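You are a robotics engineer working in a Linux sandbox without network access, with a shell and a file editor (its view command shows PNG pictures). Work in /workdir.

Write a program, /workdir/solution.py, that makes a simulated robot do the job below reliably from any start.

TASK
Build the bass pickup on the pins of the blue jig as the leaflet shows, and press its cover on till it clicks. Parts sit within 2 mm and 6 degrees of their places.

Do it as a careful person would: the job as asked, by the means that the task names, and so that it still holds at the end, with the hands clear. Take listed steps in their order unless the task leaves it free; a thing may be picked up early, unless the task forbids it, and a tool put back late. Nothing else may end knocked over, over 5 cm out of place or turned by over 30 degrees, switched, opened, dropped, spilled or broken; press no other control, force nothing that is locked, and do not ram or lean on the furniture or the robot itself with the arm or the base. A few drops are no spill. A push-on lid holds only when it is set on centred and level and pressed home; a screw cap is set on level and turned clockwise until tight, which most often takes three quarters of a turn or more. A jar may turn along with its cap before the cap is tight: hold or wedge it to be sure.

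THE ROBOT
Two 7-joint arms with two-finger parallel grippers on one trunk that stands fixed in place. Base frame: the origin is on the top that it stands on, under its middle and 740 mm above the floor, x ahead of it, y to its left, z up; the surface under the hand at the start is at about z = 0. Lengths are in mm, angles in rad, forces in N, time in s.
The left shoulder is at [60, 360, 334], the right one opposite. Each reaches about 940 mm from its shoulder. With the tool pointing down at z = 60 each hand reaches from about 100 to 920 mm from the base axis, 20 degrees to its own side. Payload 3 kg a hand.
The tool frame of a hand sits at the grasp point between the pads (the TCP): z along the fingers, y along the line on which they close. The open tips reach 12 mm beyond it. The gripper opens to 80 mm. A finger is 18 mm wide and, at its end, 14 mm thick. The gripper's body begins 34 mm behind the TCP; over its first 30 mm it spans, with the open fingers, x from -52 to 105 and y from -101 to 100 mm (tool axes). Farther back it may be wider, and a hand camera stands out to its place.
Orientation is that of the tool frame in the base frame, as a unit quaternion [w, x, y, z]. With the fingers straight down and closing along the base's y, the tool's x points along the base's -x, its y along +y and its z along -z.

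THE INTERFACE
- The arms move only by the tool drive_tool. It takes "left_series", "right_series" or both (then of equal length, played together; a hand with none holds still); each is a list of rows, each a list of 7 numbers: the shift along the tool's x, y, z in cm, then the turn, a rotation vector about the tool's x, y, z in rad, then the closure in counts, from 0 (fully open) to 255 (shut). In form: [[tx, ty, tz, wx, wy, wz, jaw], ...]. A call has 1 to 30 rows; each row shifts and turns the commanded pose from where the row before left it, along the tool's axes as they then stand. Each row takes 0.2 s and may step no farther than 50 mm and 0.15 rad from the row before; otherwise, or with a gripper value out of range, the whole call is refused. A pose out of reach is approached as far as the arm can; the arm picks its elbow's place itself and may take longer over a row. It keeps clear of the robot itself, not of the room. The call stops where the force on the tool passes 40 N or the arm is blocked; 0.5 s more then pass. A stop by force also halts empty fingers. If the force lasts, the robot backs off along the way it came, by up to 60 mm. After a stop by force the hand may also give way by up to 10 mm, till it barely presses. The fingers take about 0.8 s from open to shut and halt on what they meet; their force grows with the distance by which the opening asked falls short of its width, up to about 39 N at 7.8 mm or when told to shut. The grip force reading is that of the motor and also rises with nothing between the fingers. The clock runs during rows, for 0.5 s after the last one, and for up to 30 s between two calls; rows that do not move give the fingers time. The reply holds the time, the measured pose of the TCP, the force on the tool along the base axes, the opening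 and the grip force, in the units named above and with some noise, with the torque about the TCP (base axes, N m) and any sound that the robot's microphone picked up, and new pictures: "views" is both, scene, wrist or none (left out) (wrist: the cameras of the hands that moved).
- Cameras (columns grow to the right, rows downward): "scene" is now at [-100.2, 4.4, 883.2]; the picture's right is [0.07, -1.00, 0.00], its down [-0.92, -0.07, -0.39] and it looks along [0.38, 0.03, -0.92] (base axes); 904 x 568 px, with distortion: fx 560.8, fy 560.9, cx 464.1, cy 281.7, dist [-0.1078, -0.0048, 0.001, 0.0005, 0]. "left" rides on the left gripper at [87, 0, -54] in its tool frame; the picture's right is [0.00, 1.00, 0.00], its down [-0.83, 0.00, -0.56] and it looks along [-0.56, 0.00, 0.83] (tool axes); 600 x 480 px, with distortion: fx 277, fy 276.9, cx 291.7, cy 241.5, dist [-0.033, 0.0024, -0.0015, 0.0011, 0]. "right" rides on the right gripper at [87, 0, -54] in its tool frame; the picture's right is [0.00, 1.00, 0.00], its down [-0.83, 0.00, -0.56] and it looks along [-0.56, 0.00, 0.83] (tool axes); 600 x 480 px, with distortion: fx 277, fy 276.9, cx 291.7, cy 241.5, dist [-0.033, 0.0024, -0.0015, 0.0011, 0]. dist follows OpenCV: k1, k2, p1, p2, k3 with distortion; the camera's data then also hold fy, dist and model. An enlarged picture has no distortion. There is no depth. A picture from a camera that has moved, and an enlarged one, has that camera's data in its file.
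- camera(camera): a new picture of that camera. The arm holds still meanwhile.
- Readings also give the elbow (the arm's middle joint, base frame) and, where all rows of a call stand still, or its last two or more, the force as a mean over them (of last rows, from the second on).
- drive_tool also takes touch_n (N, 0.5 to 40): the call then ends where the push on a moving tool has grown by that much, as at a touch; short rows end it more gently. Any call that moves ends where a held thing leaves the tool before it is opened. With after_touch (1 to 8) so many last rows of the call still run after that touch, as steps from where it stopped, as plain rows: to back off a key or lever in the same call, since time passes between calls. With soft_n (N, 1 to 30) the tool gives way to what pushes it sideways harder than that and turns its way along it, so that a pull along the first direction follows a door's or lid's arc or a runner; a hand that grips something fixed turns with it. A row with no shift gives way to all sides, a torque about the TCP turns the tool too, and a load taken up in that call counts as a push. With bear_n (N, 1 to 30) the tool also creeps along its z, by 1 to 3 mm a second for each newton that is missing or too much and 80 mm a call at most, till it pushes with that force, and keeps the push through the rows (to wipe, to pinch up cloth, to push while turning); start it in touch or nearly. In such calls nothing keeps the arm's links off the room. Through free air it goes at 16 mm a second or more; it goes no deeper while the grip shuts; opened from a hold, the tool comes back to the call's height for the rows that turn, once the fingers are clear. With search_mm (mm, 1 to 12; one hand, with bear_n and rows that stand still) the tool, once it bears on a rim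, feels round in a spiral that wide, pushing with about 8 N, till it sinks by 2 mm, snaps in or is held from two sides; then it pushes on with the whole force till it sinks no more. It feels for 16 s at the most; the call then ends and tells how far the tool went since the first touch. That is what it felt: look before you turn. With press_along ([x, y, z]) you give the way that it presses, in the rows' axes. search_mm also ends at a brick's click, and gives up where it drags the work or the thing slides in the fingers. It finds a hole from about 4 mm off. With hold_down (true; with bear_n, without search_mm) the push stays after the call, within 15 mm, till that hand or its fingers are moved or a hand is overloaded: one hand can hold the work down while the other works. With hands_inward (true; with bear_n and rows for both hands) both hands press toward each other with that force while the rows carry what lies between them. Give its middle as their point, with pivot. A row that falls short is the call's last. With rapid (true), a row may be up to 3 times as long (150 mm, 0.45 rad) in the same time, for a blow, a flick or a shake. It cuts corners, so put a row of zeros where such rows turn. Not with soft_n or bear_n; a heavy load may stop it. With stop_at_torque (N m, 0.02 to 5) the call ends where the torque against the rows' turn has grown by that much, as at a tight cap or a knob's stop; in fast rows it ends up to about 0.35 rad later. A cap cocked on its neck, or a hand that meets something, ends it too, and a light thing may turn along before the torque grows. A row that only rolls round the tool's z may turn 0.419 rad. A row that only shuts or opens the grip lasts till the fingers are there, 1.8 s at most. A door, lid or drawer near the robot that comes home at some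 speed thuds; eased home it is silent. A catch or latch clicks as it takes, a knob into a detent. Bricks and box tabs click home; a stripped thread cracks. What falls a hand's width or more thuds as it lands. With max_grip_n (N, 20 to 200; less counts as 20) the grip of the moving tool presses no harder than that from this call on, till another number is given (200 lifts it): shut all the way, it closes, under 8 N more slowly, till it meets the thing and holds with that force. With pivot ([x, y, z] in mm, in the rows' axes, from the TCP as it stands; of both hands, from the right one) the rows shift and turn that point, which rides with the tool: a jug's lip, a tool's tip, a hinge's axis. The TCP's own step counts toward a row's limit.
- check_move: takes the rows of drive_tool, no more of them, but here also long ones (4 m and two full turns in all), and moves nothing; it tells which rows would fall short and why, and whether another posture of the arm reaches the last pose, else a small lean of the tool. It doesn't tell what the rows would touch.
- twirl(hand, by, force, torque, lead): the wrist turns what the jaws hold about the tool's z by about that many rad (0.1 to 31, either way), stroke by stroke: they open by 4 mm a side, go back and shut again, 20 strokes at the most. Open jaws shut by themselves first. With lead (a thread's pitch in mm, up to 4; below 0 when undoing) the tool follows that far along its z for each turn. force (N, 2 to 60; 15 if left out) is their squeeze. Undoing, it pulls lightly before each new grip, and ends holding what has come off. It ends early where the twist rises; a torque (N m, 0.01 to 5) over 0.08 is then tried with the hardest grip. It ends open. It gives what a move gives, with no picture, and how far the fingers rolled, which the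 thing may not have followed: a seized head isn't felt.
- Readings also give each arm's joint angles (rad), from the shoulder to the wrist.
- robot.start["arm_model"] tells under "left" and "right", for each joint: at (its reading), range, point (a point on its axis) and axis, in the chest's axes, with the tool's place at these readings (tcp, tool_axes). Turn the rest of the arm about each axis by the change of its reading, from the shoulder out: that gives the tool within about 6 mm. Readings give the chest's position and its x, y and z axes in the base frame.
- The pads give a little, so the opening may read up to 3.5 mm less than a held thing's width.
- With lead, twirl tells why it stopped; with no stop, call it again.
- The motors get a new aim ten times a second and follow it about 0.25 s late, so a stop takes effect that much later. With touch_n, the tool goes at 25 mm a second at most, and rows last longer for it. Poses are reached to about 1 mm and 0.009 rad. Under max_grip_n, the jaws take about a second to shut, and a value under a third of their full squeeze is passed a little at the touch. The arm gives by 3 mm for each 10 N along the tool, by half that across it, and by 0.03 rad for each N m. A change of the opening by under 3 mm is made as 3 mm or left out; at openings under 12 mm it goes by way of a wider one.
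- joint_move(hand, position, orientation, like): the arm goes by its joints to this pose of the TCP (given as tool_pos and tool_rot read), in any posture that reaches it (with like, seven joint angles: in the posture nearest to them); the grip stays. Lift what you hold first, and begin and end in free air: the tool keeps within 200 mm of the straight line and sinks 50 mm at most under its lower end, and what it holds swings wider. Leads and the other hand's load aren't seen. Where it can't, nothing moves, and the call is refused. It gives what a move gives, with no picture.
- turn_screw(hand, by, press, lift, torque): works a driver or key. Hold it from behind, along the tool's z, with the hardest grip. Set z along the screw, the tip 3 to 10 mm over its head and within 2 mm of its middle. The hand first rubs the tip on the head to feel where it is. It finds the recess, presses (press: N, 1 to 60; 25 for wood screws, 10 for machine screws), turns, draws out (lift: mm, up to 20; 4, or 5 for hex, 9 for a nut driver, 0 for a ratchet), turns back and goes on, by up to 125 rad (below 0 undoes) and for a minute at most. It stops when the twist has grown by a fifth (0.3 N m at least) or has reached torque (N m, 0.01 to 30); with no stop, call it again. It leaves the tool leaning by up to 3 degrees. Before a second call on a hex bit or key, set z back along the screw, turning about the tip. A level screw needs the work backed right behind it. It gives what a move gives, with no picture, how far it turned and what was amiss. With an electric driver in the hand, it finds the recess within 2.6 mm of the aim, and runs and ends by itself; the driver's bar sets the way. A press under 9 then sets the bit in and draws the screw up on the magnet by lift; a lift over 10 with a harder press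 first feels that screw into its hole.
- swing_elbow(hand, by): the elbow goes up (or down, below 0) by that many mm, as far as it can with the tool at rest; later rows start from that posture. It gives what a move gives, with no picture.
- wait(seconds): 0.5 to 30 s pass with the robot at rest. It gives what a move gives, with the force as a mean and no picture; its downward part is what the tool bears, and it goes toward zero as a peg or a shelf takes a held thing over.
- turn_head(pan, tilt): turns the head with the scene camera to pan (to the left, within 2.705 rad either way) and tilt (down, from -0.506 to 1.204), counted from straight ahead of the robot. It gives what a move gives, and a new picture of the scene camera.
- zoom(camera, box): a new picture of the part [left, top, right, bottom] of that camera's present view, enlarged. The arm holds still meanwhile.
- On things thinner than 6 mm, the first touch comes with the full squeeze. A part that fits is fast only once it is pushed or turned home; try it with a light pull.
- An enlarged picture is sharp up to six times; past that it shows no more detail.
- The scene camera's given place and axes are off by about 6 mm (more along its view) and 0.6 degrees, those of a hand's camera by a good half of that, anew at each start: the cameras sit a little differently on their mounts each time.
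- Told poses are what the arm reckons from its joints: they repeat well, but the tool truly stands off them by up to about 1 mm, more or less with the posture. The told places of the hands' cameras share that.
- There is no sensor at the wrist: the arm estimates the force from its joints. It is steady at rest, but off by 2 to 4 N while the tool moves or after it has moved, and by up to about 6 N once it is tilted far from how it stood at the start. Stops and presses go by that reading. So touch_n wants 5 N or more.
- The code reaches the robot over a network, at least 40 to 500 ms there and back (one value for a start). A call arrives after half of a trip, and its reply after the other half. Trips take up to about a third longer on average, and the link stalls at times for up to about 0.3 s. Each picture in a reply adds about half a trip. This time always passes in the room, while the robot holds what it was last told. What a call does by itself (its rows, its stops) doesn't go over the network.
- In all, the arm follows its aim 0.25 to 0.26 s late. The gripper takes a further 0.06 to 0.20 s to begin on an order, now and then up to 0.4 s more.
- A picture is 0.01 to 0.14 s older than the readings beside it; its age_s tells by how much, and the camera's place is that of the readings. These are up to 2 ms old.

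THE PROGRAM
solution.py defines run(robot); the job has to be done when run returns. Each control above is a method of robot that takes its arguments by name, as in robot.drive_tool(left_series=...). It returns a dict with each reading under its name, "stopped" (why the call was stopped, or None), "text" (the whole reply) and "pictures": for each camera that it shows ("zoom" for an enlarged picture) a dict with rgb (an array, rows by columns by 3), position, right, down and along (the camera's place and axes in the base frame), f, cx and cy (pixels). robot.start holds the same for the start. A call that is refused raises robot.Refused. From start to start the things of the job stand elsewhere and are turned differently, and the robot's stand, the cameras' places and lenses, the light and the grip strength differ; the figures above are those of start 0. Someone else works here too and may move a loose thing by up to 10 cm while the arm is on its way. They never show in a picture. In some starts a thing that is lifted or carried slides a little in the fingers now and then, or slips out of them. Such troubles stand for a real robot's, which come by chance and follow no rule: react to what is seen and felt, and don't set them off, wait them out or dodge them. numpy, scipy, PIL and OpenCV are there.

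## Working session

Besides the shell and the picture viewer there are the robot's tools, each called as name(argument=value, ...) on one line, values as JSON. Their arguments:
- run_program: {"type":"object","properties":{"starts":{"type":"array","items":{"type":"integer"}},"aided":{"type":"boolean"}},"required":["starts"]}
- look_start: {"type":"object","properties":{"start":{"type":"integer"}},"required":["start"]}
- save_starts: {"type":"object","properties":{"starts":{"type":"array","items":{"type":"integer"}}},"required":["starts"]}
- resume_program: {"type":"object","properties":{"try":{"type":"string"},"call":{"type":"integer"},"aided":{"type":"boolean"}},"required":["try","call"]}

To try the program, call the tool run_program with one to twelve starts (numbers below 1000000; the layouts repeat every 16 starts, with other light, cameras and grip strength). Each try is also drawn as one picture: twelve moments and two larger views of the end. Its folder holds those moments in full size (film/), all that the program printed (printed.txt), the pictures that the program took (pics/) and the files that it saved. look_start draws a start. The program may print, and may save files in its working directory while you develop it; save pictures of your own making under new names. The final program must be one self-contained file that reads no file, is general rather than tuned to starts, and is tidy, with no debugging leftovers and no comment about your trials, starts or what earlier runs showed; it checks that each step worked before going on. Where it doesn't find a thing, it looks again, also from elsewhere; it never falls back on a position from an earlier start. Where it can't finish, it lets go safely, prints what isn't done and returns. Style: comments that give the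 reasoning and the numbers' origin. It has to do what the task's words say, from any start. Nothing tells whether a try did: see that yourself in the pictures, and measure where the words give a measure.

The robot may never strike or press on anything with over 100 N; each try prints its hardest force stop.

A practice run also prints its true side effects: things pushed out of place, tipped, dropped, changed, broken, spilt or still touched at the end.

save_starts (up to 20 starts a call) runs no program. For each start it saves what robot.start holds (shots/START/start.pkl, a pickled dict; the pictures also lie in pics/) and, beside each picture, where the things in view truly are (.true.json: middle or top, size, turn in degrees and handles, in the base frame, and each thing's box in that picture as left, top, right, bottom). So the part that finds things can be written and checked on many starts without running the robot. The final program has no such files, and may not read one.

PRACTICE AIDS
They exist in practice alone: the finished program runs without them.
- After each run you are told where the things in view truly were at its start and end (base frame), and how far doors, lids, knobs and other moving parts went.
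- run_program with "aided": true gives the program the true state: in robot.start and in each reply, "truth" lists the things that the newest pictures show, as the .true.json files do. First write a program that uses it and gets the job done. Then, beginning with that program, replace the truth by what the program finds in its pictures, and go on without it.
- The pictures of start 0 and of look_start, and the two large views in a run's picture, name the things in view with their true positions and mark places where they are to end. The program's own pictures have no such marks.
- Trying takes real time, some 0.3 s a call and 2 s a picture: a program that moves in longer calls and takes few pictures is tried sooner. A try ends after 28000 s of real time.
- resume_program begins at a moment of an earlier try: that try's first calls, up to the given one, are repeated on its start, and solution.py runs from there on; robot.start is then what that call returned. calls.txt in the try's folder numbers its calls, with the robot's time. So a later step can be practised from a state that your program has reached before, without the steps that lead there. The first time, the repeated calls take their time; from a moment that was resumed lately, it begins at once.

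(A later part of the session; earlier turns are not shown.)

View /workdir/pics/a.png

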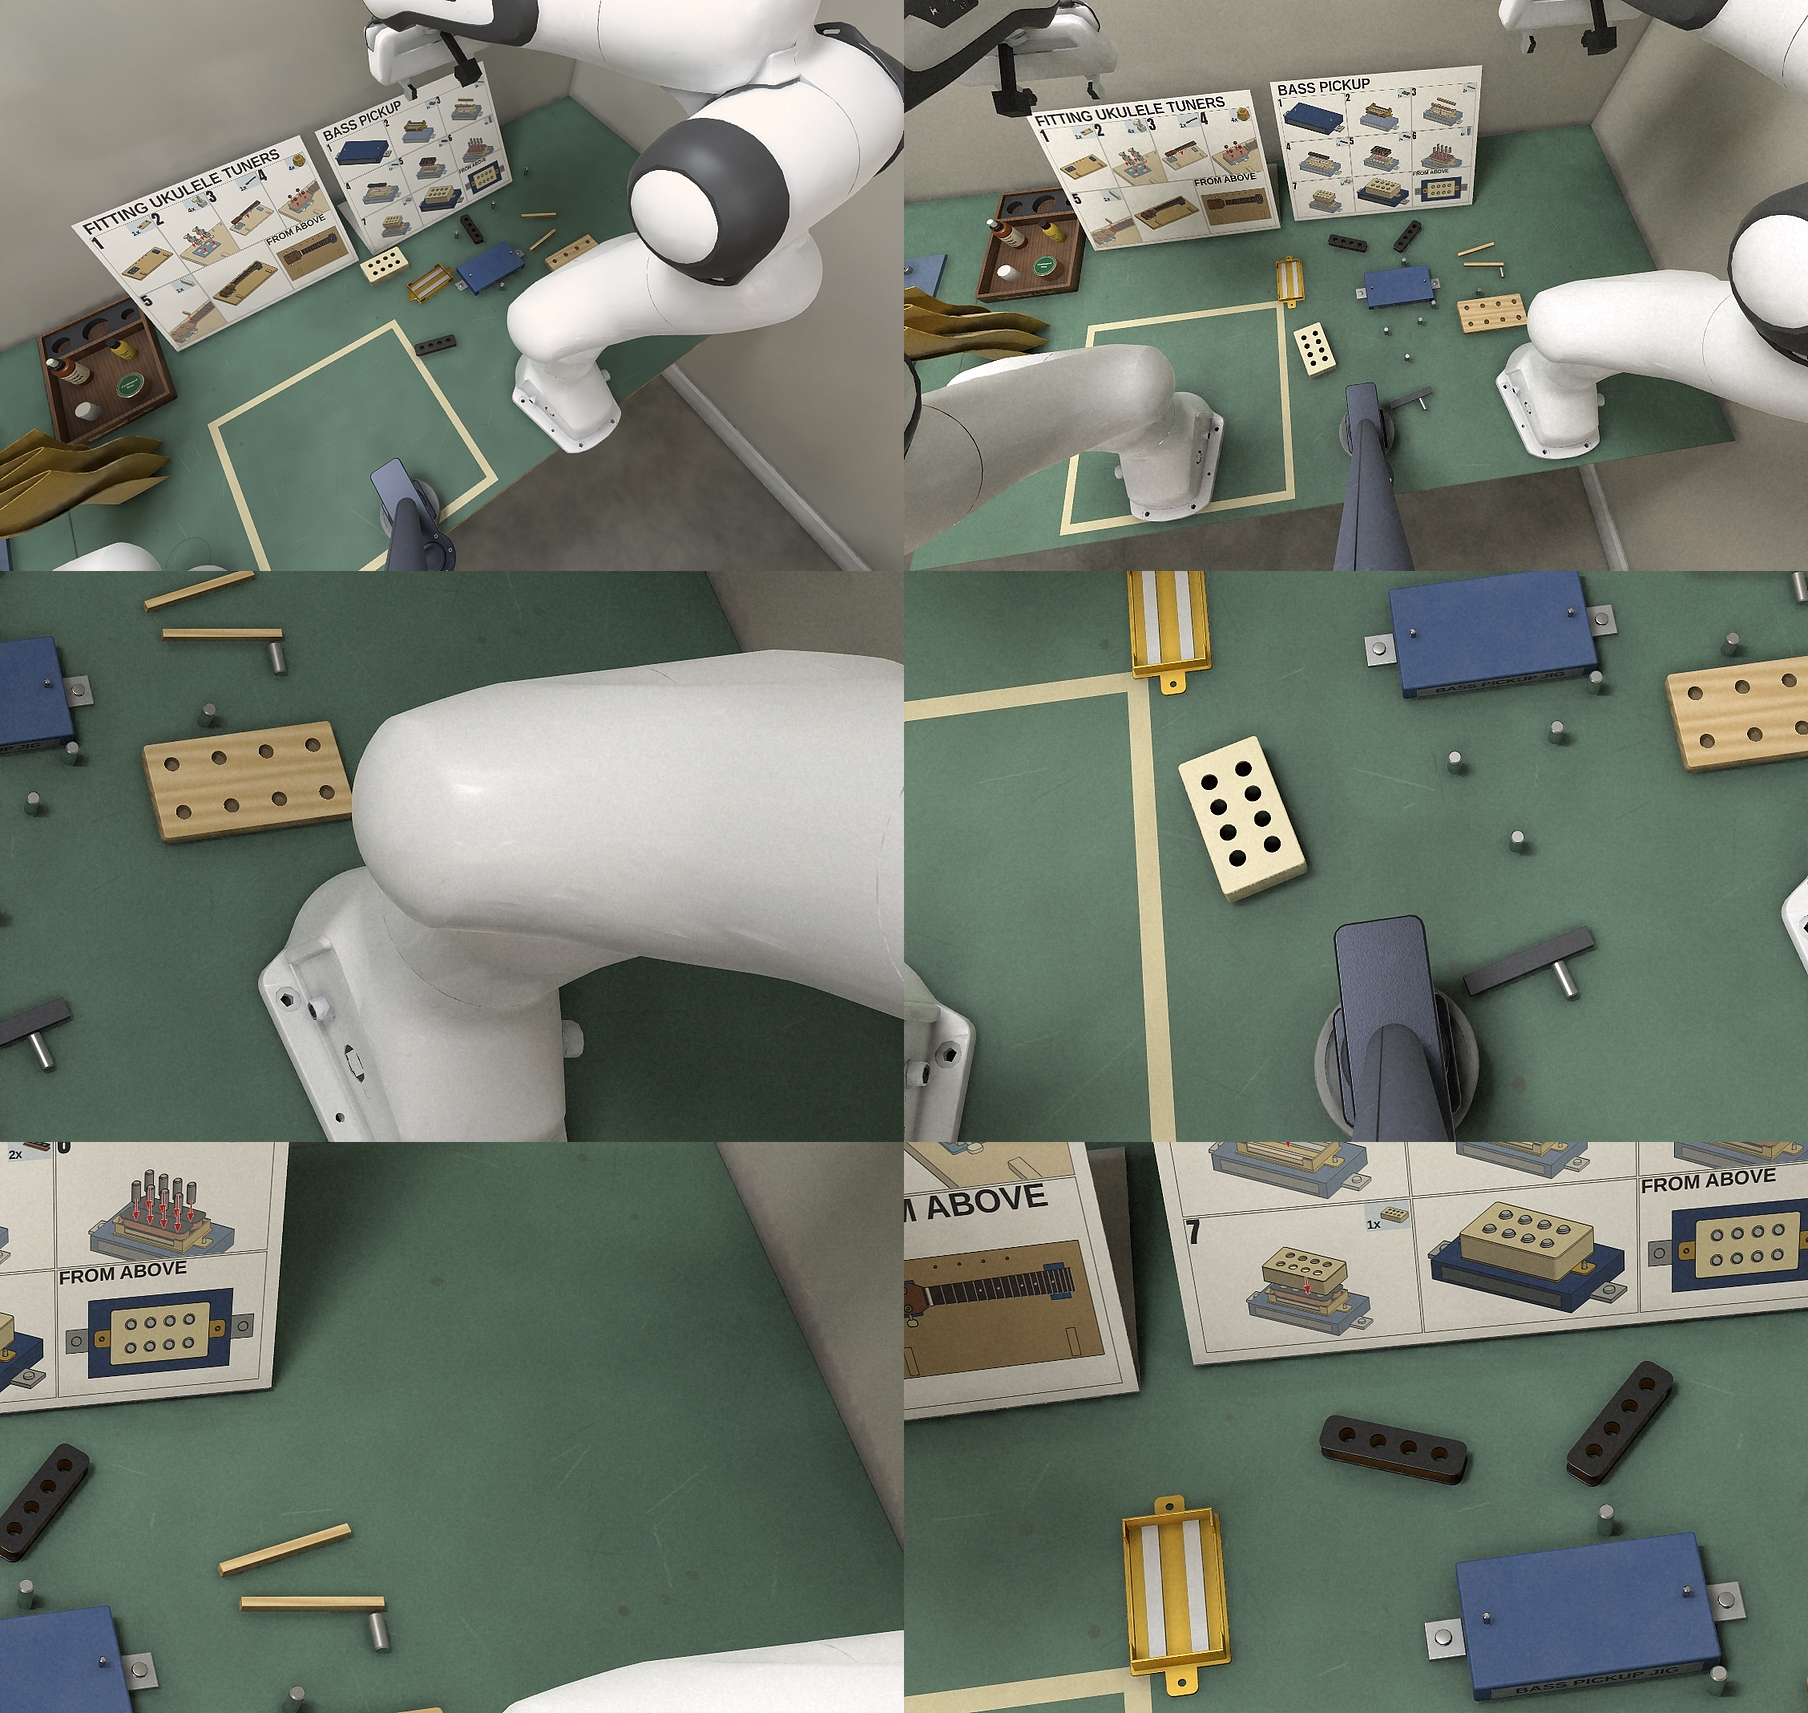

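```bash
cd /workdir && ls -la . dev dev/parts runs | head -100 && wc -l dev/parts/*.py && cat dev/parts/10_base.py dev/parts/20_shapes.py
```

```text
.:
total 68
drwxr-xr-x  7 agent agent  4096 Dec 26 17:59 .
drwxr-xr-x 22 root  root   4096 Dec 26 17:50 ..
drwxr-xr-x  3 agent agent  4096 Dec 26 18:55 dev
drwxr-xr-x  2 agent agent  4096 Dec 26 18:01 pics
drwxr-xr-x 28 agent agent  4096 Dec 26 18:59 runs
drwxr-xr-x 18 agent agent  4096 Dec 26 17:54 shots
-rw-r--r--  1 agent agent 38373 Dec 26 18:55 solution.py
drwxr-xr-x  3 agent agent  4096 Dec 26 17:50 start0

dev:
total 148
drwxr-xr-x 3 agent agent  4096 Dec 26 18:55 .
drwxr-xr-x 7 agent agent  4096 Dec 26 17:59 ..
-rw-r--r-- 1 agent agent   270 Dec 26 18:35 build.py
-rw-r--r-- 1 agent agent   681 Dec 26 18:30 f1.py
-rw-r--r-- 1 agent agent  1202 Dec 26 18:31 f2.py
-rw-r--r-- 1 agent agent   561 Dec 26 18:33 f3.py
-rw-r--r-- 1 agent agent   839 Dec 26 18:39 f4.py
-rw-r--r-- 1 agent agent  1435 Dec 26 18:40 f5.py
-rw-r--r-- 1 agent agent   773 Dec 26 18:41 f6.py
-rw-r--r-- 1 agent agent   785 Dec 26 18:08 g1.pkl
-rw-r--r-- 1 agent agent   507 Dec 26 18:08 g1.py
-rw-r--r-- 1 agent agent   687 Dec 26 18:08 g2.pkl
-rw-r--r-- 1 agent agent  1029 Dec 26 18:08 g2.py
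-rw-r--r-- 1 agent agent  1173 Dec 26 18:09 g3.py
-rw-r--r-- 1 agent agent  1123 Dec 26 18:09 g4.py
-rw-r--r-- 1 agent agent   472 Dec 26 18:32 g5.py
-rw-r--r-- 1 agent agent 10781 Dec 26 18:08 geo.py
-rw-r--r-- 1 agent agent  1149 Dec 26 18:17 k0.py
-rw-r--r-- 1 agent agent  1242 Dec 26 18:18 k1.py
-rw-r--r-- 1 agent agent  1482 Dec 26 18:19 k2.py
-rw-r--r-- 1 agent agent   721 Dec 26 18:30 load.py
-rw-r--r-- 1 agent agent   611 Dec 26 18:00 mont.py
-rw-r--r-- 1 agent agent  2318 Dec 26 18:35 p1.py
-rw-r--r-- 1 agent agent  8997 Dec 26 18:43 p2.py
-rw-r--r-- 1 agent agent  1838 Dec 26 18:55 p3.py
drwxr-xr-x 2 agent agent  4096 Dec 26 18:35 parts
-rw-r--r-- 1 agent agent  3358 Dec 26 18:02 probe_lib.py
-rw-r--r-- 1 agent agent   322 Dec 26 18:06 showlog.py
-rw-r--r-- 1 agent agent   996 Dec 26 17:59 t1.py
-rw-r--r-- 1 agent agent  1574 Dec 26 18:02 t2.py
-rw-r--r-- 1 agent agent  1052 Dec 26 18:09 t3.py
-rw-r--r-- 1 agent agent   949 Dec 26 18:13 t4.py
-rw-r--r-- 1 agent agent  2495 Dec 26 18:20 t5.py

dev/parts:
total 52
drwxr-xr-x 2 agent agent  4096 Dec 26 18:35 .
drwxr-xr-x 3 agent agent  4096 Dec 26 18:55 ..
-rw-r--r-- 1 agent agent  2343 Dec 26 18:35 10_base.py
-rw-r--r-- 1 agent agent  6481 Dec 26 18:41 20_shapes.py
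-rw-r--r-- 1 agent agent  6764 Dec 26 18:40 30_sight.py
-rw-r--r-- 1 agent agent  6459 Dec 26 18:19 40_arm.py
-rw-r--r-- 1 agent agent  3702 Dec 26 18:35 50_room.py
-rw-r--r-- 1 agent agent 10778 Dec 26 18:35 60_motion.py

runs:
total 112
drwxr-xr-x 28 agent agent 4096 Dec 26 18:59 .
drwxr-xr-x  7 agent agent 4096 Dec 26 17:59 ..
drwxr-xr-x  4 agent agent 4096 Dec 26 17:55 002_start0
drwxr-xr-x  4 agent agent 4096 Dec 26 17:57 003_start0
drwxr-xr-x  4 agent agent 4096 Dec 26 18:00 004_start0
drwxr-xr-x  4 agent agent 4096 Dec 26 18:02 005_start0
drwxr-xr-x  4 agent agent 4096 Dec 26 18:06 006_start0
drwxr-xr-x  4 agent agent 4096 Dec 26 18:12 007_start0
drwxr-xr-x  4 agent agent 4096 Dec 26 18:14 008_start0
drwxr-xr-x  4 agent agent 4096 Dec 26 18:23 009_start0
drwxr-xr-x  4 agent agent 4096 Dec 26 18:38 010_start0
drwxr-xr-x  4 agent agent 4096 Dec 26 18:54 011_start0
drwxr-xr-x  4 agent agent 4096 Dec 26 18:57 012_start16
drwxr-xr-x  4 agent agent 4096 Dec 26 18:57 012_start17
drwxr-xr-x  4 agent agent 4096 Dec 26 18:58 012_start18
drwxr-xr-x  4 agent agent 4096 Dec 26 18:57 012_start19
drwxr-xr-x  4 agent agent 4096 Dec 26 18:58 012_start20
drwxr-xr-x  4 agent agent 4096 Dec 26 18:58 012_start21
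drwxr-xr-x  4 agent agent 4096 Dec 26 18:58 012_start22
drwxr-xr-x  4 agent agent 4096 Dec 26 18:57 012_start23
drwxr-xr-x  4 agent agent 4096 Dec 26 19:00 013_start24
drwxr-xr-x  4 agent agent 4096 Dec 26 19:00 013_start25
drwxr-xr-x  4 agent agent 4096 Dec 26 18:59 013_start26
drwxr-xr-x  4 agent agent 4096 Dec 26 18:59 013_start27
drwxr-xr-x  4 agent agent 4096 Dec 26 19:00 013_start28
drwxr-xr-x  4 agent agent 4096 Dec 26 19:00 013_start29
drwxr-xr-x  4 agent agent 4096 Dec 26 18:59 013_start30
drwxr-xr-x  4 agent agent 4096 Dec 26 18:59 013_start31
   95 dev/parts/10_base.py
  104 dev/parts/20_shapes.py
  126 dev/parts/30_sight.py
  118 dev/parts/40_arm.py
   80 dev/parts/50_room.py
  220 dev/parts/60_motion.py
  743 total
import itertools

import cv2
import numpy as np
from scipy.sparse.csgraph import dijkstra
from scipy.spatial.transform import Rotation

# ---------------------------------------------------------------- poses
# A pose is a 4 x 4 matrix in the base frame, lengths in mm.
DEG = np.pi / 180
SIDES = (-1, 1)


def pose(xyz=(0, 0, 0), turn=(0, 0, 0)):
    """The pose with this place and this rotation vector."""
    out = np.eye(4)
    out[:3, :3] = Rotation.from_rotvec(turn).as_matrix()
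    out[:3, 3] = xyz
    return out


def flat(x, y, yaw=0.0, z=0.0):
    """The pose of a thing that stands level."""
    return pose((x, y, z), (0, 0, yaw))


def inverse(a):
    out = np.eye(4)
    out[:3, :3] = a[:3, :3].T
    out[:3, 3] = -a[:3, :3].T @ a[:3, 3]
    return out


def apply(a, points):
    return np.asarray(points, float) @ a[:3, :3].T + a[:3, 3]


def between(a, b):
    """Shift and rotation vector from pose a to pose b, in a's axes."""
    step = inverse(a) @ b
    return np.r_[step[:3, 3], Rotation.from_matrix(step[:3, :3]).as_rotvec()]


def moved(a, step):
    """The reverse of between()."""
    return a @ pose(step[:3], step[3:])


def shifted(a, x=0.0, y=0.0, z=0.0):
    """Pose a, shifted along the base's axes."""
    return pose((x, y, z)) @ a


def blend(a, b, share):
    return moved(a, between(a, b) * share)


def yaw_of(a):
    return np.arctan2(a[1, 0], a[0, 0])


def tilt_of(a):
    return np.arccos(np.clip(a[2, 2], -1, 1))


def apart(a, b):
    """Distance of two poses in plan."""
    return np.hypot(*(a[:2, 3] - b[:2, 3]))


def unit(v):
    return v / np.maximum(np.linalg.norm(v, axis=-1, keepdims=True), 1e-9)


def wrap(angle, period=2 * np.pi):
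    return (angle + period / 2) % period - period / 2


def spin(axis, angles):
    """A stack of rotation matrices about y (axis 1) or z (axis 2)."""
    i, j = (axis + 1) % 3, (axis + 2) % 3
    out = np.zeros(np.shape(angles) + (3, 3))
    out[..., axis, axis] = 1
    out[..., i, i] = out[..., j, j] = np.cos(angles)
    out[..., j, i] = np.sin(angles)
    out[..., i, j] = -np.sin(angles)
    return out


def hand_pose(xyz, yaw, lean=0.0):
    """The tool pointing down. At yaw 0 its camera is on the robot's side; a lean above 0
    lifts the camera, one below 0 lowers it."""
    return pose(xyz, (0, 0, yaw)) @ pose(turn=(0, np.pi + lean, 0))


# ---------------------------------------------------------------- shapes
MIRRORS = np.array([(a, b, 1) for a in SIDES for b in SIDES], float)


class Shape:
    """A thing as a body (boxes) and as a camera sees it (points on its edges). Its x runs along
    it, and its origin is the middle of its underside.

    boxes are (x0, x1, y0, y1, z0, z1, radius of the corners in plan), rings are level circles
    (x, y, z, radius, and how many degrees the two faces there look up); both are mirrored in x and y.
    An edge point is a row: the middle of its fillet, its direction, the normals of the two faces
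    that meet there, and the fillet's radius."""

    def __init__(self, name, size, boxes=None, rings=(), fillet=0.3, pitch=4.0):
        self.name, self.size = name, np.array(size, float)
        length, width, height = size
        if boxes is None:
            boxes = [(-length / 2, length / 2, -width / 2, width / 2, 0, height, fillet)]
        boxes = np.unique([[*np.sort(np.reshape(box[:6], (3, 2)).T * mirror, 0).ravel(), box[6]]
                           for box in boxes for mirror in MIRRORS], axis=0)
        self.boxes = boxes[:, :6].reshape(-1, 2, 3)
        rows = [row for box, corner in zip(self.boxes, boxes[:, 6])
                for row in self.box_edges(box, corner, fillet, pitch)]
        for x, y, z, radius, *ups in {(a * r[0], b * r[1], *r[2:]) for r in rings for a, b, _ in MIRRORS}:
            for angle in np.arange(15, 360, 30 if radius < 3 else 20) * DEG:
                out = np.array([np.cos(angle), np.sin(angle), 0])
                faces = np.ravel([out * np.cos(up * DEG) + (0, 0, np.sin(up * DEG)) for up in ups])
                rows.append([*(radius * out + (x, y, z)), -out[1], out[0], 0, *faces, 0])
        self.edges = np.array(sorted(rows))

    def box_edges(self, box, corner, fillet, pitch):
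        for along, ends in itertools.product(range(3), itertools.product((0, 1), (0, 1))):
            across = [axis for axis in range(3) if axis != along]
            faces = np.eye(3)[across] * np.take(SIDES, ends)[:, None]
            first, last = box[:, along] + np.array([1, -1]) * (1 + (corner if along < 2 else 0))
            if last < first or along == 2 and corner > fillet:
                continue
            count = int((last - first) / pitch) + 3
            for place in first + (last - first) * (np.arange(count) + 0.5) / count:
                point = np.full(3, place)
                point[across] = box[ends, across]
                # An edge stands free where three of the four quarters round it are air.
                quarters = point + 0.1 * MIRRORS[:, :2] @ faces
                if ((quarters[:, None] > self.boxes[:, 0]) & (quarters[:, None] < self.boxes[:, 1])
                        ).all(2).any(1).sum() == 1:
                    yield [*(point - fillet * faces.sum(0)), *np.eye(3)[along], *faces.ravel(), fillet]

    def outline(self, eye):
        """The edge points that face an eye, and their directions. On a fillet the edge lies where
        the sight line grazes it; a wide fillet seen full on shows no edge."""
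        middle, along, one, two, radius = np.split(self.edges, [3, 6, 9, 12], axis=1)
        a, b = (((eye - middle) * face).sum(1, keepdims=True) for face in (one, two))
        grazed = a * b < 0
        points = middle + radius * unit(np.where(grazed, one * abs(b) + two * abs(a), one + two))
        seen = (grazed | (a > 0) & (radius < 1))[:, 0]
        if len(self.boxes) > 1:
            seen &= ~hidden(points, eye, self.boxes, -0.25 - 0.45 * radius.max())
        return points[seen], along[seen]


def hidden(points, eye, boxes, grown):
    """Whether the sight line from each point to the eye runs through one of the boxes."""
    ray = (eye - points)[:, None] + 1e-9
    thin = (boxes[:, 1] - boxes[:, 0]) / 2 - 0.2
    grown = np.maximum(grown, -thin)
    a, b = (boxes[:, 0] - grown - points[:, None]) / ray, (boxes[:, 1] + grown - points[:, None]) / ray
    enter, leave = np.minimum(a, b).max(2), np.maximum(a, b).min(2)
    return ((leave > np.maximum(enter, 0.01)) & (enter < 1)).any(1)


# All sizes were measured in enlarged pictures of the hand cameras.
PIN_X, POLE_XS, ROW_Y = 57.0, (-28.5, -9.5, 9.5, 28.5), 12.2
JIG = Shape("jig", (184, 80.4, 19.3), fillet=2.5, pitch=6,
            boxes=[(-70.3, 70.3, -40.2, 40.2, -3, 19.3, 2.5), (60, 92.1, -11.9, 11.9, -3, 2.7, 0),
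                   (55.6, 58.4, -1.4, 1.4, 10, 27.3, 9)],
            rings=[(PIN_X, 0, 28.3, 1.1, 45, 90), (PIN_X, 0, 27.3, 2.0, 0, 45)])
PLATE = Shape("baseplate", (129, 57.2, 14.4), pitch=7, rings=[(PIN_X, 0, 1.9, 2.4, 90, 90)],
              boxes=[(-48.6, 48.6, -28.6, 28.6, 0, 1.9, 1.5), (40, 64.5, -9, 9, 0, 1.9, 3.5),   # floor, ears
                     (44.6, 46.2, -26.2, 26.2, 0, 14.4, 0), (34.1, 46.2, 24.7, 26.2, 0, 14.4, 0),  # walls
                     (-45, 45, 24.7, 26.2, 0, 4.8, 0), (-45, 45, 7.2, 17.1, 0, 4.8, 0)])       # lips, strips
SPACER = Shape("spacer", (88, 6.8, 7.8), fillet=0.4, pitch=5)
MAGNET = Shape("magnet", (88, 13.2, 7.9), fillet=0.4, pitch=5)
COIL = Shape("coil", (88, 23.7, 13), fillet=0.2, rings=[(x, 0, 13, 5.06, 90, 90) for x in POLE_XS],
             boxes=[(-44, 44, -11.85, 11.85, 0, 1.2, 6), (-44, 44, -11.85, 11.85, 11.8, 13, 6),
                    (-41, 41, -10.5, 10.5, 0.5, 12.5, 99)])
COVER = Shape("cover", (97.2, 57.2, 24.1), fillet=1.2,
              rings=[(x, ROW_Y, 24.1, 5.6, 90, 90) for x in POLE_XS])
BLOCK = Shape("block", (136, 70, 14), fillet=1.0, pitch=6, rings=[(x, 18, 14, 5.2, 90, 90) for x in (17, 51)])
# A square bar whose fillets are half as wide as itself is a cylinder.
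POLE = Shape("pole", (9.4, 9.4, 24), fillet=4.7, pitch=3,
             rings=[(0, 0, 24, 3.75, 45, 90), (0, 0, 23, 4.7, 0, 45),
                    (0, 0, 1, 4.7, 0, -45), (0, 0, 0, 3.75, -45, -90)])


class OpenFingers:
    """The sharp edges of the open fingers that their own camera sees, in the tool's axes."""
    size = np.array([18, 108, 15])
    lines = np.array([[(8.7, 49.45, -4.5), (8.7, 49.45, 6)], [(8.7, 54.4, -4), (8.7, 54.4, 6)],
                      [(8, 48.5, -5.4), (-8, 48.5, -5.4)], [(-8.85, 42, -5.4), (-8.95, 47.4, -5.4)],
                      [(8.7, 43, 9.65), (8.7, 52, 9.75)], [(8.7, 50, -5.75), (8.7, 53.6, -5.75)]])

    def outline(self, _):
        a, b = np.vstack([self.lines, self.lines * (1, -1, 1)]).swapaxes(0, 1)
        return np.vstack(np.linspace(a, b, 10)), np.tile(unit(b - a), (10, 1))
```

```bash
cd /workdir && cat dev/parts/30_sight.py dev/parts/40_arm.py
```

```text
# ---------------------------------------------------------------- measuring in pictures
def told_camera(picture):
    """The camera's pose as the robot tells it: x to the picture's right, y down, z ahead."""
    axes = np.transpose([picture["right"], picture["down"], picture["along"]])
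    return pose(picture["position"], Rotation.from_matrix(axes).as_rotvec())


class View:
    """An enlarged picture (which has no distortion) and the camera that took it."""

    def __init__(self, picture, camera):
        self.pose, self.eye = camera, camera[:3, 3]
        self.f, self.centre = picture["f"], np.array([picture["cx"], picture["cy"]])
        self.rgb = picture["rgb"]
        # The root evens out the grain, so that dark and bright edges count alike.
        self.image = cv2.GaussianBlur(12 * np.sqrt(self.rgb.astype(np.float32) + 8), (0, 0), 0.8)

    def pixels(self, points):
        local = (points - self.eye) @ self.pose[:3, :3]
        return (local[..., :2] / np.maximum(local[..., 2:], 1) * self.f + self.centre).astype(np.float32)

    def shows(self, points):
        uv = self.pixels(points)
        return ((uv > 4) & (uv < np.array(self.rgb.shape[1::-1]) - 5)).all(-1)

    def scale(self, point):
        """Pixels to the mm there."""
        return self.f / max((point - self.eye) @ self.pose[:3, 2], 20)

    def sample(self, image, points):
        return cv2.remap(image, self.pixels(points), None, cv2.INTER_LINEAR, borderMode=cv2.BORDER_REPLICATE)

    def edges(self, shape, at, hiders):
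        """The points of a shape's outline that this picture shows, and their directions, in the
        shape's axes. hiders are the (pose, boxes) of whatever else may be in the way."""
        points, along = shape.outline(apply(inverse(at), self.eye))
        world = apply(at, points)
        seen = self.shows(world)
        for place, boxes in hiders:
            seen &= ~hidden(apply(inverse(place), world), apply(inverse(place), self.eye), boxes, 0.2)
        return points[seen], along[seen]


def sweep(shape, guess, view, hiders, radius, turn):
    """The best of all poses on a 1 mm grid within radius (in plan) and turn of a guess, by how
    much edge of the right direction lies under the shape's outline."""
    shrink = min(1.0, 2.5 / view.scale(guess[:3, 3]))
    small = cv2.resize(view.image, None, fx=shrink, fy=shrink, interpolation=cv2.INTER_AREA)
    dx, dy = (cv2.Sobel(small, -1, *order) / 8 for order in ((1, 0), (0, 1)))
    across = np.array([np.linalg.norm(dx * np.cos(a) + dy * np.sin(a), axis=2)
                       for a in (np.arange(8) * np.pi / 8).astype(np.float32)])
    across = np.maximum(across - np.roll(across, 4, 0), 0)
    maps = np.array([cv2.GaussianBlur(m / (m + 5), (0, 0), 0.8) for m in across])
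    steps = np.arange(-np.ceil(radius), radius + 0.5)
    grid = np.array([(x, y, 0) for x in steps for y in steps if np.hypot(x, y) <= radius + 0.5])
    count = int(turn * shape.size.max() / 2)
    best = (-1, guess)
    for yaw in np.linspace(-turn, turn, 2 * count + 1) if count else [0]:
        at = shifted(guess, *-guess[:3, 3])
        at = shifted(flat(0, 0, yaw) @ at, *guess[:3, 3])
        points, along = view.edges(shape, at, hiders)
        if len(points) < 8:
            continue
        run = view.pixels(apply(at, points + along)) - view.pixels(apply(at, points))
        kind = np.round(np.arctan2(run[:, 0], -run[:, 1]) * 8 / np.pi).astype(int) % 8
        uv = ((view.pixels(apply(at, points) + grid[:, None]) + 0.5) * shrink).astype(int)
        uv = np.clip(uv, 0, np.array(small.shape[1::-1]) - 1)
        score = maps[kind, uv[..., 1], uv[..., 0]] @ shares(along)
        if score.max() > best[0]:
            best = (score.max(), shifted(at, *grid[score.argmax()]))
    return best[1]


def shares(along):
    """Weights that add up to 1 and keep a bar's long edges from outvoting its ends."""
    weight = 1 / np.sqrt(((along @ along.T) ** 2).sum(1))
    return weight / weight.sum()


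def fit(shape, guess, doubt, views, hiders=(), reach=1.5):
    """Pull a shape's outline onto the nearest edges in the views, from up to reach mm away.

    doubt says how far the guess may be off: mm along and degrees about the shape's axes.
    Returns the pose and its support, the share of the outline that lies on an edge."""
    trust = 1 / (np.array(doubt) * (1, 1, 1, DEG, DEG, DEG)) ** 2
    at, support = guess, 0.0
    for span in np.r_[reach, np.geomspace(reach, 0.25, 6), 0.25]:
        normal, pull = np.diag(trust), -trust * between(guess, at)
        hits, directions = [], []
        for view in views:
            points, along = view.edges(shape, at, hiders)
            if not len(points):
                continue
            pixel = 1 / view.scale(apply(at, points.mean(0)))
            width = span + 0.5 * pixel
            across = unit(np.cross(along, points - apply(inverse(at), view.eye)))
            offset, weight = nearest_edge(view, at, points, along, across, width, pixel)
            hits.append(weight * (abs(offset) < 0.2 + pixel))
            directions.append(along)
            # 0.15 mm a point allows for shading, which shifts whole edges alike.
            weight = weight / (1 + (2 * offset / width) ** 2) / np.hypot(0.15, 0.4 * pixel) ** 2
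            slope = np.c_[across, np.cross(points, across)]
            normal = normal + slope.T @ (slope * weight[:, None])
            pull = pull + slope.T @ (weight * offset)
        if sum(map(len, hits)) < 8:
            return guess, 0.0
        at = moved(at, np.linalg.solve(normal, pull))
        support = np.concatenate(hits) @ shares(np.vstack(directions))
    return at, support


def nearest_edge(view, at, points, along, across, width, pixel):
    """For each point, how far across its edge the picture's best step in colour lies (mm), and
    how clear that step is (0 to 1). Strong steps and near ones are preferred."""
    count = int(5 * width / pixel) + 5
    offsets = np.arange(-count, count + 1) * pixel / 2
    line = points[:, None] + across[:, None] * offsets[:, None]
    colour = np.mean([view.sample(view.image, apply(at, line + k * along[:, None]))
                      for k in np.linspace(-0.5, 0.5, 4)], axis=0)
    step = np.linalg.norm(colour[:, 4:] - colour[:, :-4], axis=2) / 2
    before, here, after, offsets = step[:, :-2], step[:, 1:-1], step[:, 2:], offsets[3:-3]
    score = ((here >= before) & (here > after)) * here / (here + 8) * np.exp(-0.5 * (offsets / width) ** 2)
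    best = np.arange(len(points)), score.argmax(1)
    a, b, c = before[best], here[best], after[best]
    offset = offsets[best[1]] + pixel / 4 * np.clip((a - c) / np.minimum(a - 2 * b + c, -1e-6), -1, 1)
    return offset, np.clip((b - 1.5) / 4, 0, 1) * (score[best] > 0.02)
# ---------------------------------------------------------------- the arms' geometry
# Link lengths are those of robot.start["arm_model"] with every joint at zero; the left arm is
# the mirror image of the right one.
UPPER_ARM, FOREARM, WRIST = np.array([82.5, 0, 316]), np.array([-82.5, 0, 384]), np.array([-88., 0, 207])
SHOULDERS = {"left": np.array([60., 360, 334]), "right": np.array([60., -360, 334])}


def beads(*runs):
    """Spheres [x, y, z, radius], strung along runs of (from, to, radius, count)."""
    return np.array([[*p, radius] for a, b, radius, count in runs for p in np.linspace(a, b, count)])


# The links as spheres, each in the axes that follow joint 1, 2 ... 7, sized from pictures of the
# arm. The last set is the gripper about the TCP; its two small beads stand for the corners that
# reach x = -52 and, at the camera, x = 105, both 44 mm behind the TCP.
LINKS = [beads(((0, -72, 0), (0, 0, -110), 57, 3)),
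         beads(((0, 72, 0), (0, 0, 130), 57, 3), ((0, 0, 0), (0, 0, 0), 57, 1)),
         beads(((0, 0, 200), (82, 55, 316), 57, 3)),
         beads(((0, -55, 0), (-82, 0, 110), 57, 3), ((0, 0, 0), (0, 0, 0), 57, 1)),
         beads(((0, 0, -225), (0, 0, -185), 56, 2), ((0, 45, -140), (0, 82, 0), 47, 4)),
         beads(((0, 0, 0), (-45, 0, 0), 52, 2), ((-88, 0, -40), (-88, 0, 65), 46, 3)),
         beads(((0, -76, -62), (0, 76, -62), 28, 7), ((0, -72, -94), (0, 72, -94), 32, 6),
               ((-39, 0, -57), (-39, 0, -57), 16, 1), ((86, 0, -62), (86, 0, -62), 24, 1),
               ((55, 0, -80), (55, 0, -125), 28, 2))]
# What never moves: the head's mast with its foot, and the arms' bases.
MAST = beads(((0, 0, 15), (0, 0, 40), 56, 2), ((42, 0, 85), (-30, 0, 85), 38, 3),
             ((0, 0, 130), (-60, 0, 900), 30, 22))
BASES = np.vstack([beads(((x, y, 10), (x, y, 60), 72, 2), ((x, y, 110), (x, y, 230), 58, 4),
                         ((x - 40, y - 50, 15), (x - 40, y + 50, 15), 48, 2),
                         ((x - 50, y, 60), (x - 90, y, 50), 72, 2)) for x, y, _ in SHOULDERS.values()])


def gaps(a, b):
    """Least gap between the spheres of each set in a (sets, n, 4) and those of b."""
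    b = np.broadcast_to(b, (len(a),) + b.shape[-2:])
    square = ((a[..., :3] ** 2).sum(-1)[:, :, None] + (b[..., :3] ** 2).sum(-1)[:, None]
              - 2 * a[..., :3] @ b[..., :3].transpose(0, 2, 1))
    return (np.sqrt(np.maximum(square, 0)) - a[..., 3, None] - b[:, None, :, 3]).min((1, 2))


class Kinematics:
    """Where one arm's links are for given joint angles, and the reverse."""

    def __init__(self, side, start):
        self.shoulder = SHOULDERS[side]
        mirror = -1 if side == "left" else 1
        self.signs = np.array([mirror, 1] * 3 + [mirror])
        self.limits = np.array(start["arm_model"][side]["range"]).T
        self.links = [link * (1, mirror, 1, 1) for link in LINKS]

    def frames(self, joints):
        """Origin and axes after each joint, for a stack of postures."""
        angles = np.atleast_2d(joints) * self.signs
        axes = list(itertools.accumulate((spin(2 - i % 2, angles[:, i]) for i in range(7)), np.matmul))
        shoulder = np.tile(self.shoulder, (len(angles), 1))
        elbow = shoulder + axes[2] @ UPPER_ARM
        wrist = elbow + axes[3] @ FOREARM
        return [shoulder] * 3 + [elbow, wrist, wrist, wrist + axes[5] @ WRIST], axes

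    def tool(self, joints):
        origins, axes = self.frames(joints)
        out = pose(origins[6][0])
        out[:3, :3] = axes[6][0]
        return out

    def spheres(self, joints):
        """For each link, its spheres in the base frame: (postures, n, 4)."""
        out = []
        for origin, axes, link in zip(*self.frames(joints), self.links):
            centres = origin[:, None] + link[:, :3] @ axes.transpose(0, 2, 1)
            out.append(np.dstack([centres, np.tile(link[:, 3], (len(origin), 1))]))
        return out

    def postures(self, tool, rolls=None):
        """All postures that reach a pose. Once the last joint is chosen, the rest follows in
        closed form, two ways at the wrist and two at the shoulder."""
        if rolls is None:
            outward = tool[:3, :3].T @ (tool[:3, 3] - self.shoulder - WRIST[2] * tool[:3, 2])
            normal = np.cross(outward, tool[2, :3])       # the roll that keeps the elbow upright
            rolls = np.arctan2(normal[0], normal[1]) + np.arange(0, 360, 5) * DEG
        else:
            rolls = rolls * self.signs[6]
        sixth = tool[:3, :3] @ spin(2, -rolls)
        back = self.shoulder - (tool[:3, 3] - sixth @ WRIST)
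        a, b = np.linalg.norm(UPPER_ARM), np.linalg.norm(FOREARM)
        bend = ((back ** 2).sum(1) - a * a - b * b) / (2 * a * b)
        straight = np.arctan2(UPPER_ARM[0], UPPER_ARM[2]) - np.arctan2(FOREARM[0], FOREARM[2])
        q4 = straight + np.arccos(np.clip(bend, -1, 1))
        u = -(spin(1, -q4) @ UPPER_ARM + FOREARM)
        v = np.einsum("nji,nj->ni", sixth, back)
        sine = -v[:, 1] / u[:, 0]
        good = (abs(bend) < 1) & (abs(sine) < 1)
        rolls, sixth, q4, u, v, sine = (x[good] for x in (rolls, sixth, q4, u, v, sine))
        found = []
        for q5 in (np.arcsin(sine), np.pi - np.arcsin(sine)):
            q6 = np.arctan2(u[:, 0] * np.cos(q5), u[:, 2]) - np.arctan2(v[:, 0], v[:, 2])
            third = sixth @ spin(1, -q6) @ spin(2, -q5) @ spin(1, -q4)
            for s in SIDES:
                found.append(np.c_[np.arctan2(s * third[:, 1, 2], s * third[:, 0, 2]),
                                   s * np.arccos(np.clip(third[:, 2, 2], -1, 1)),
                                   np.arctan2(s * third[:, 2, 1], -s * third[:, 2, 0]), q4, q5, q6, rolls])
        middle = self.limits.mean(0)
        joints = middle + wrap(np.vstack(found) * self.signs - middle)
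        return joints[self.slack(joints) > 0.03]

    def slack(self, joints):
        """How far the nearest joint is from its end."""
        return np.minimum(joints - self.limits[0], self.limits[1] - joints).min(-1)

    def clearance(self, joints, other):
        """Least gap to the robot itself; other holds the spheres of the other arm."""
        links = self.spheres(joints)
        outer = np.hstack(links[4:])
        return np.minimum.reduce([gaps(np.hstack(links[2:]), np.vstack([MAST, BASES, other])),
                                  gaps(outer, np.hstack(links[:2])),
                                  gaps(links[6], np.hstack(links[2:4] + [links[4][:, :4]]))])
```

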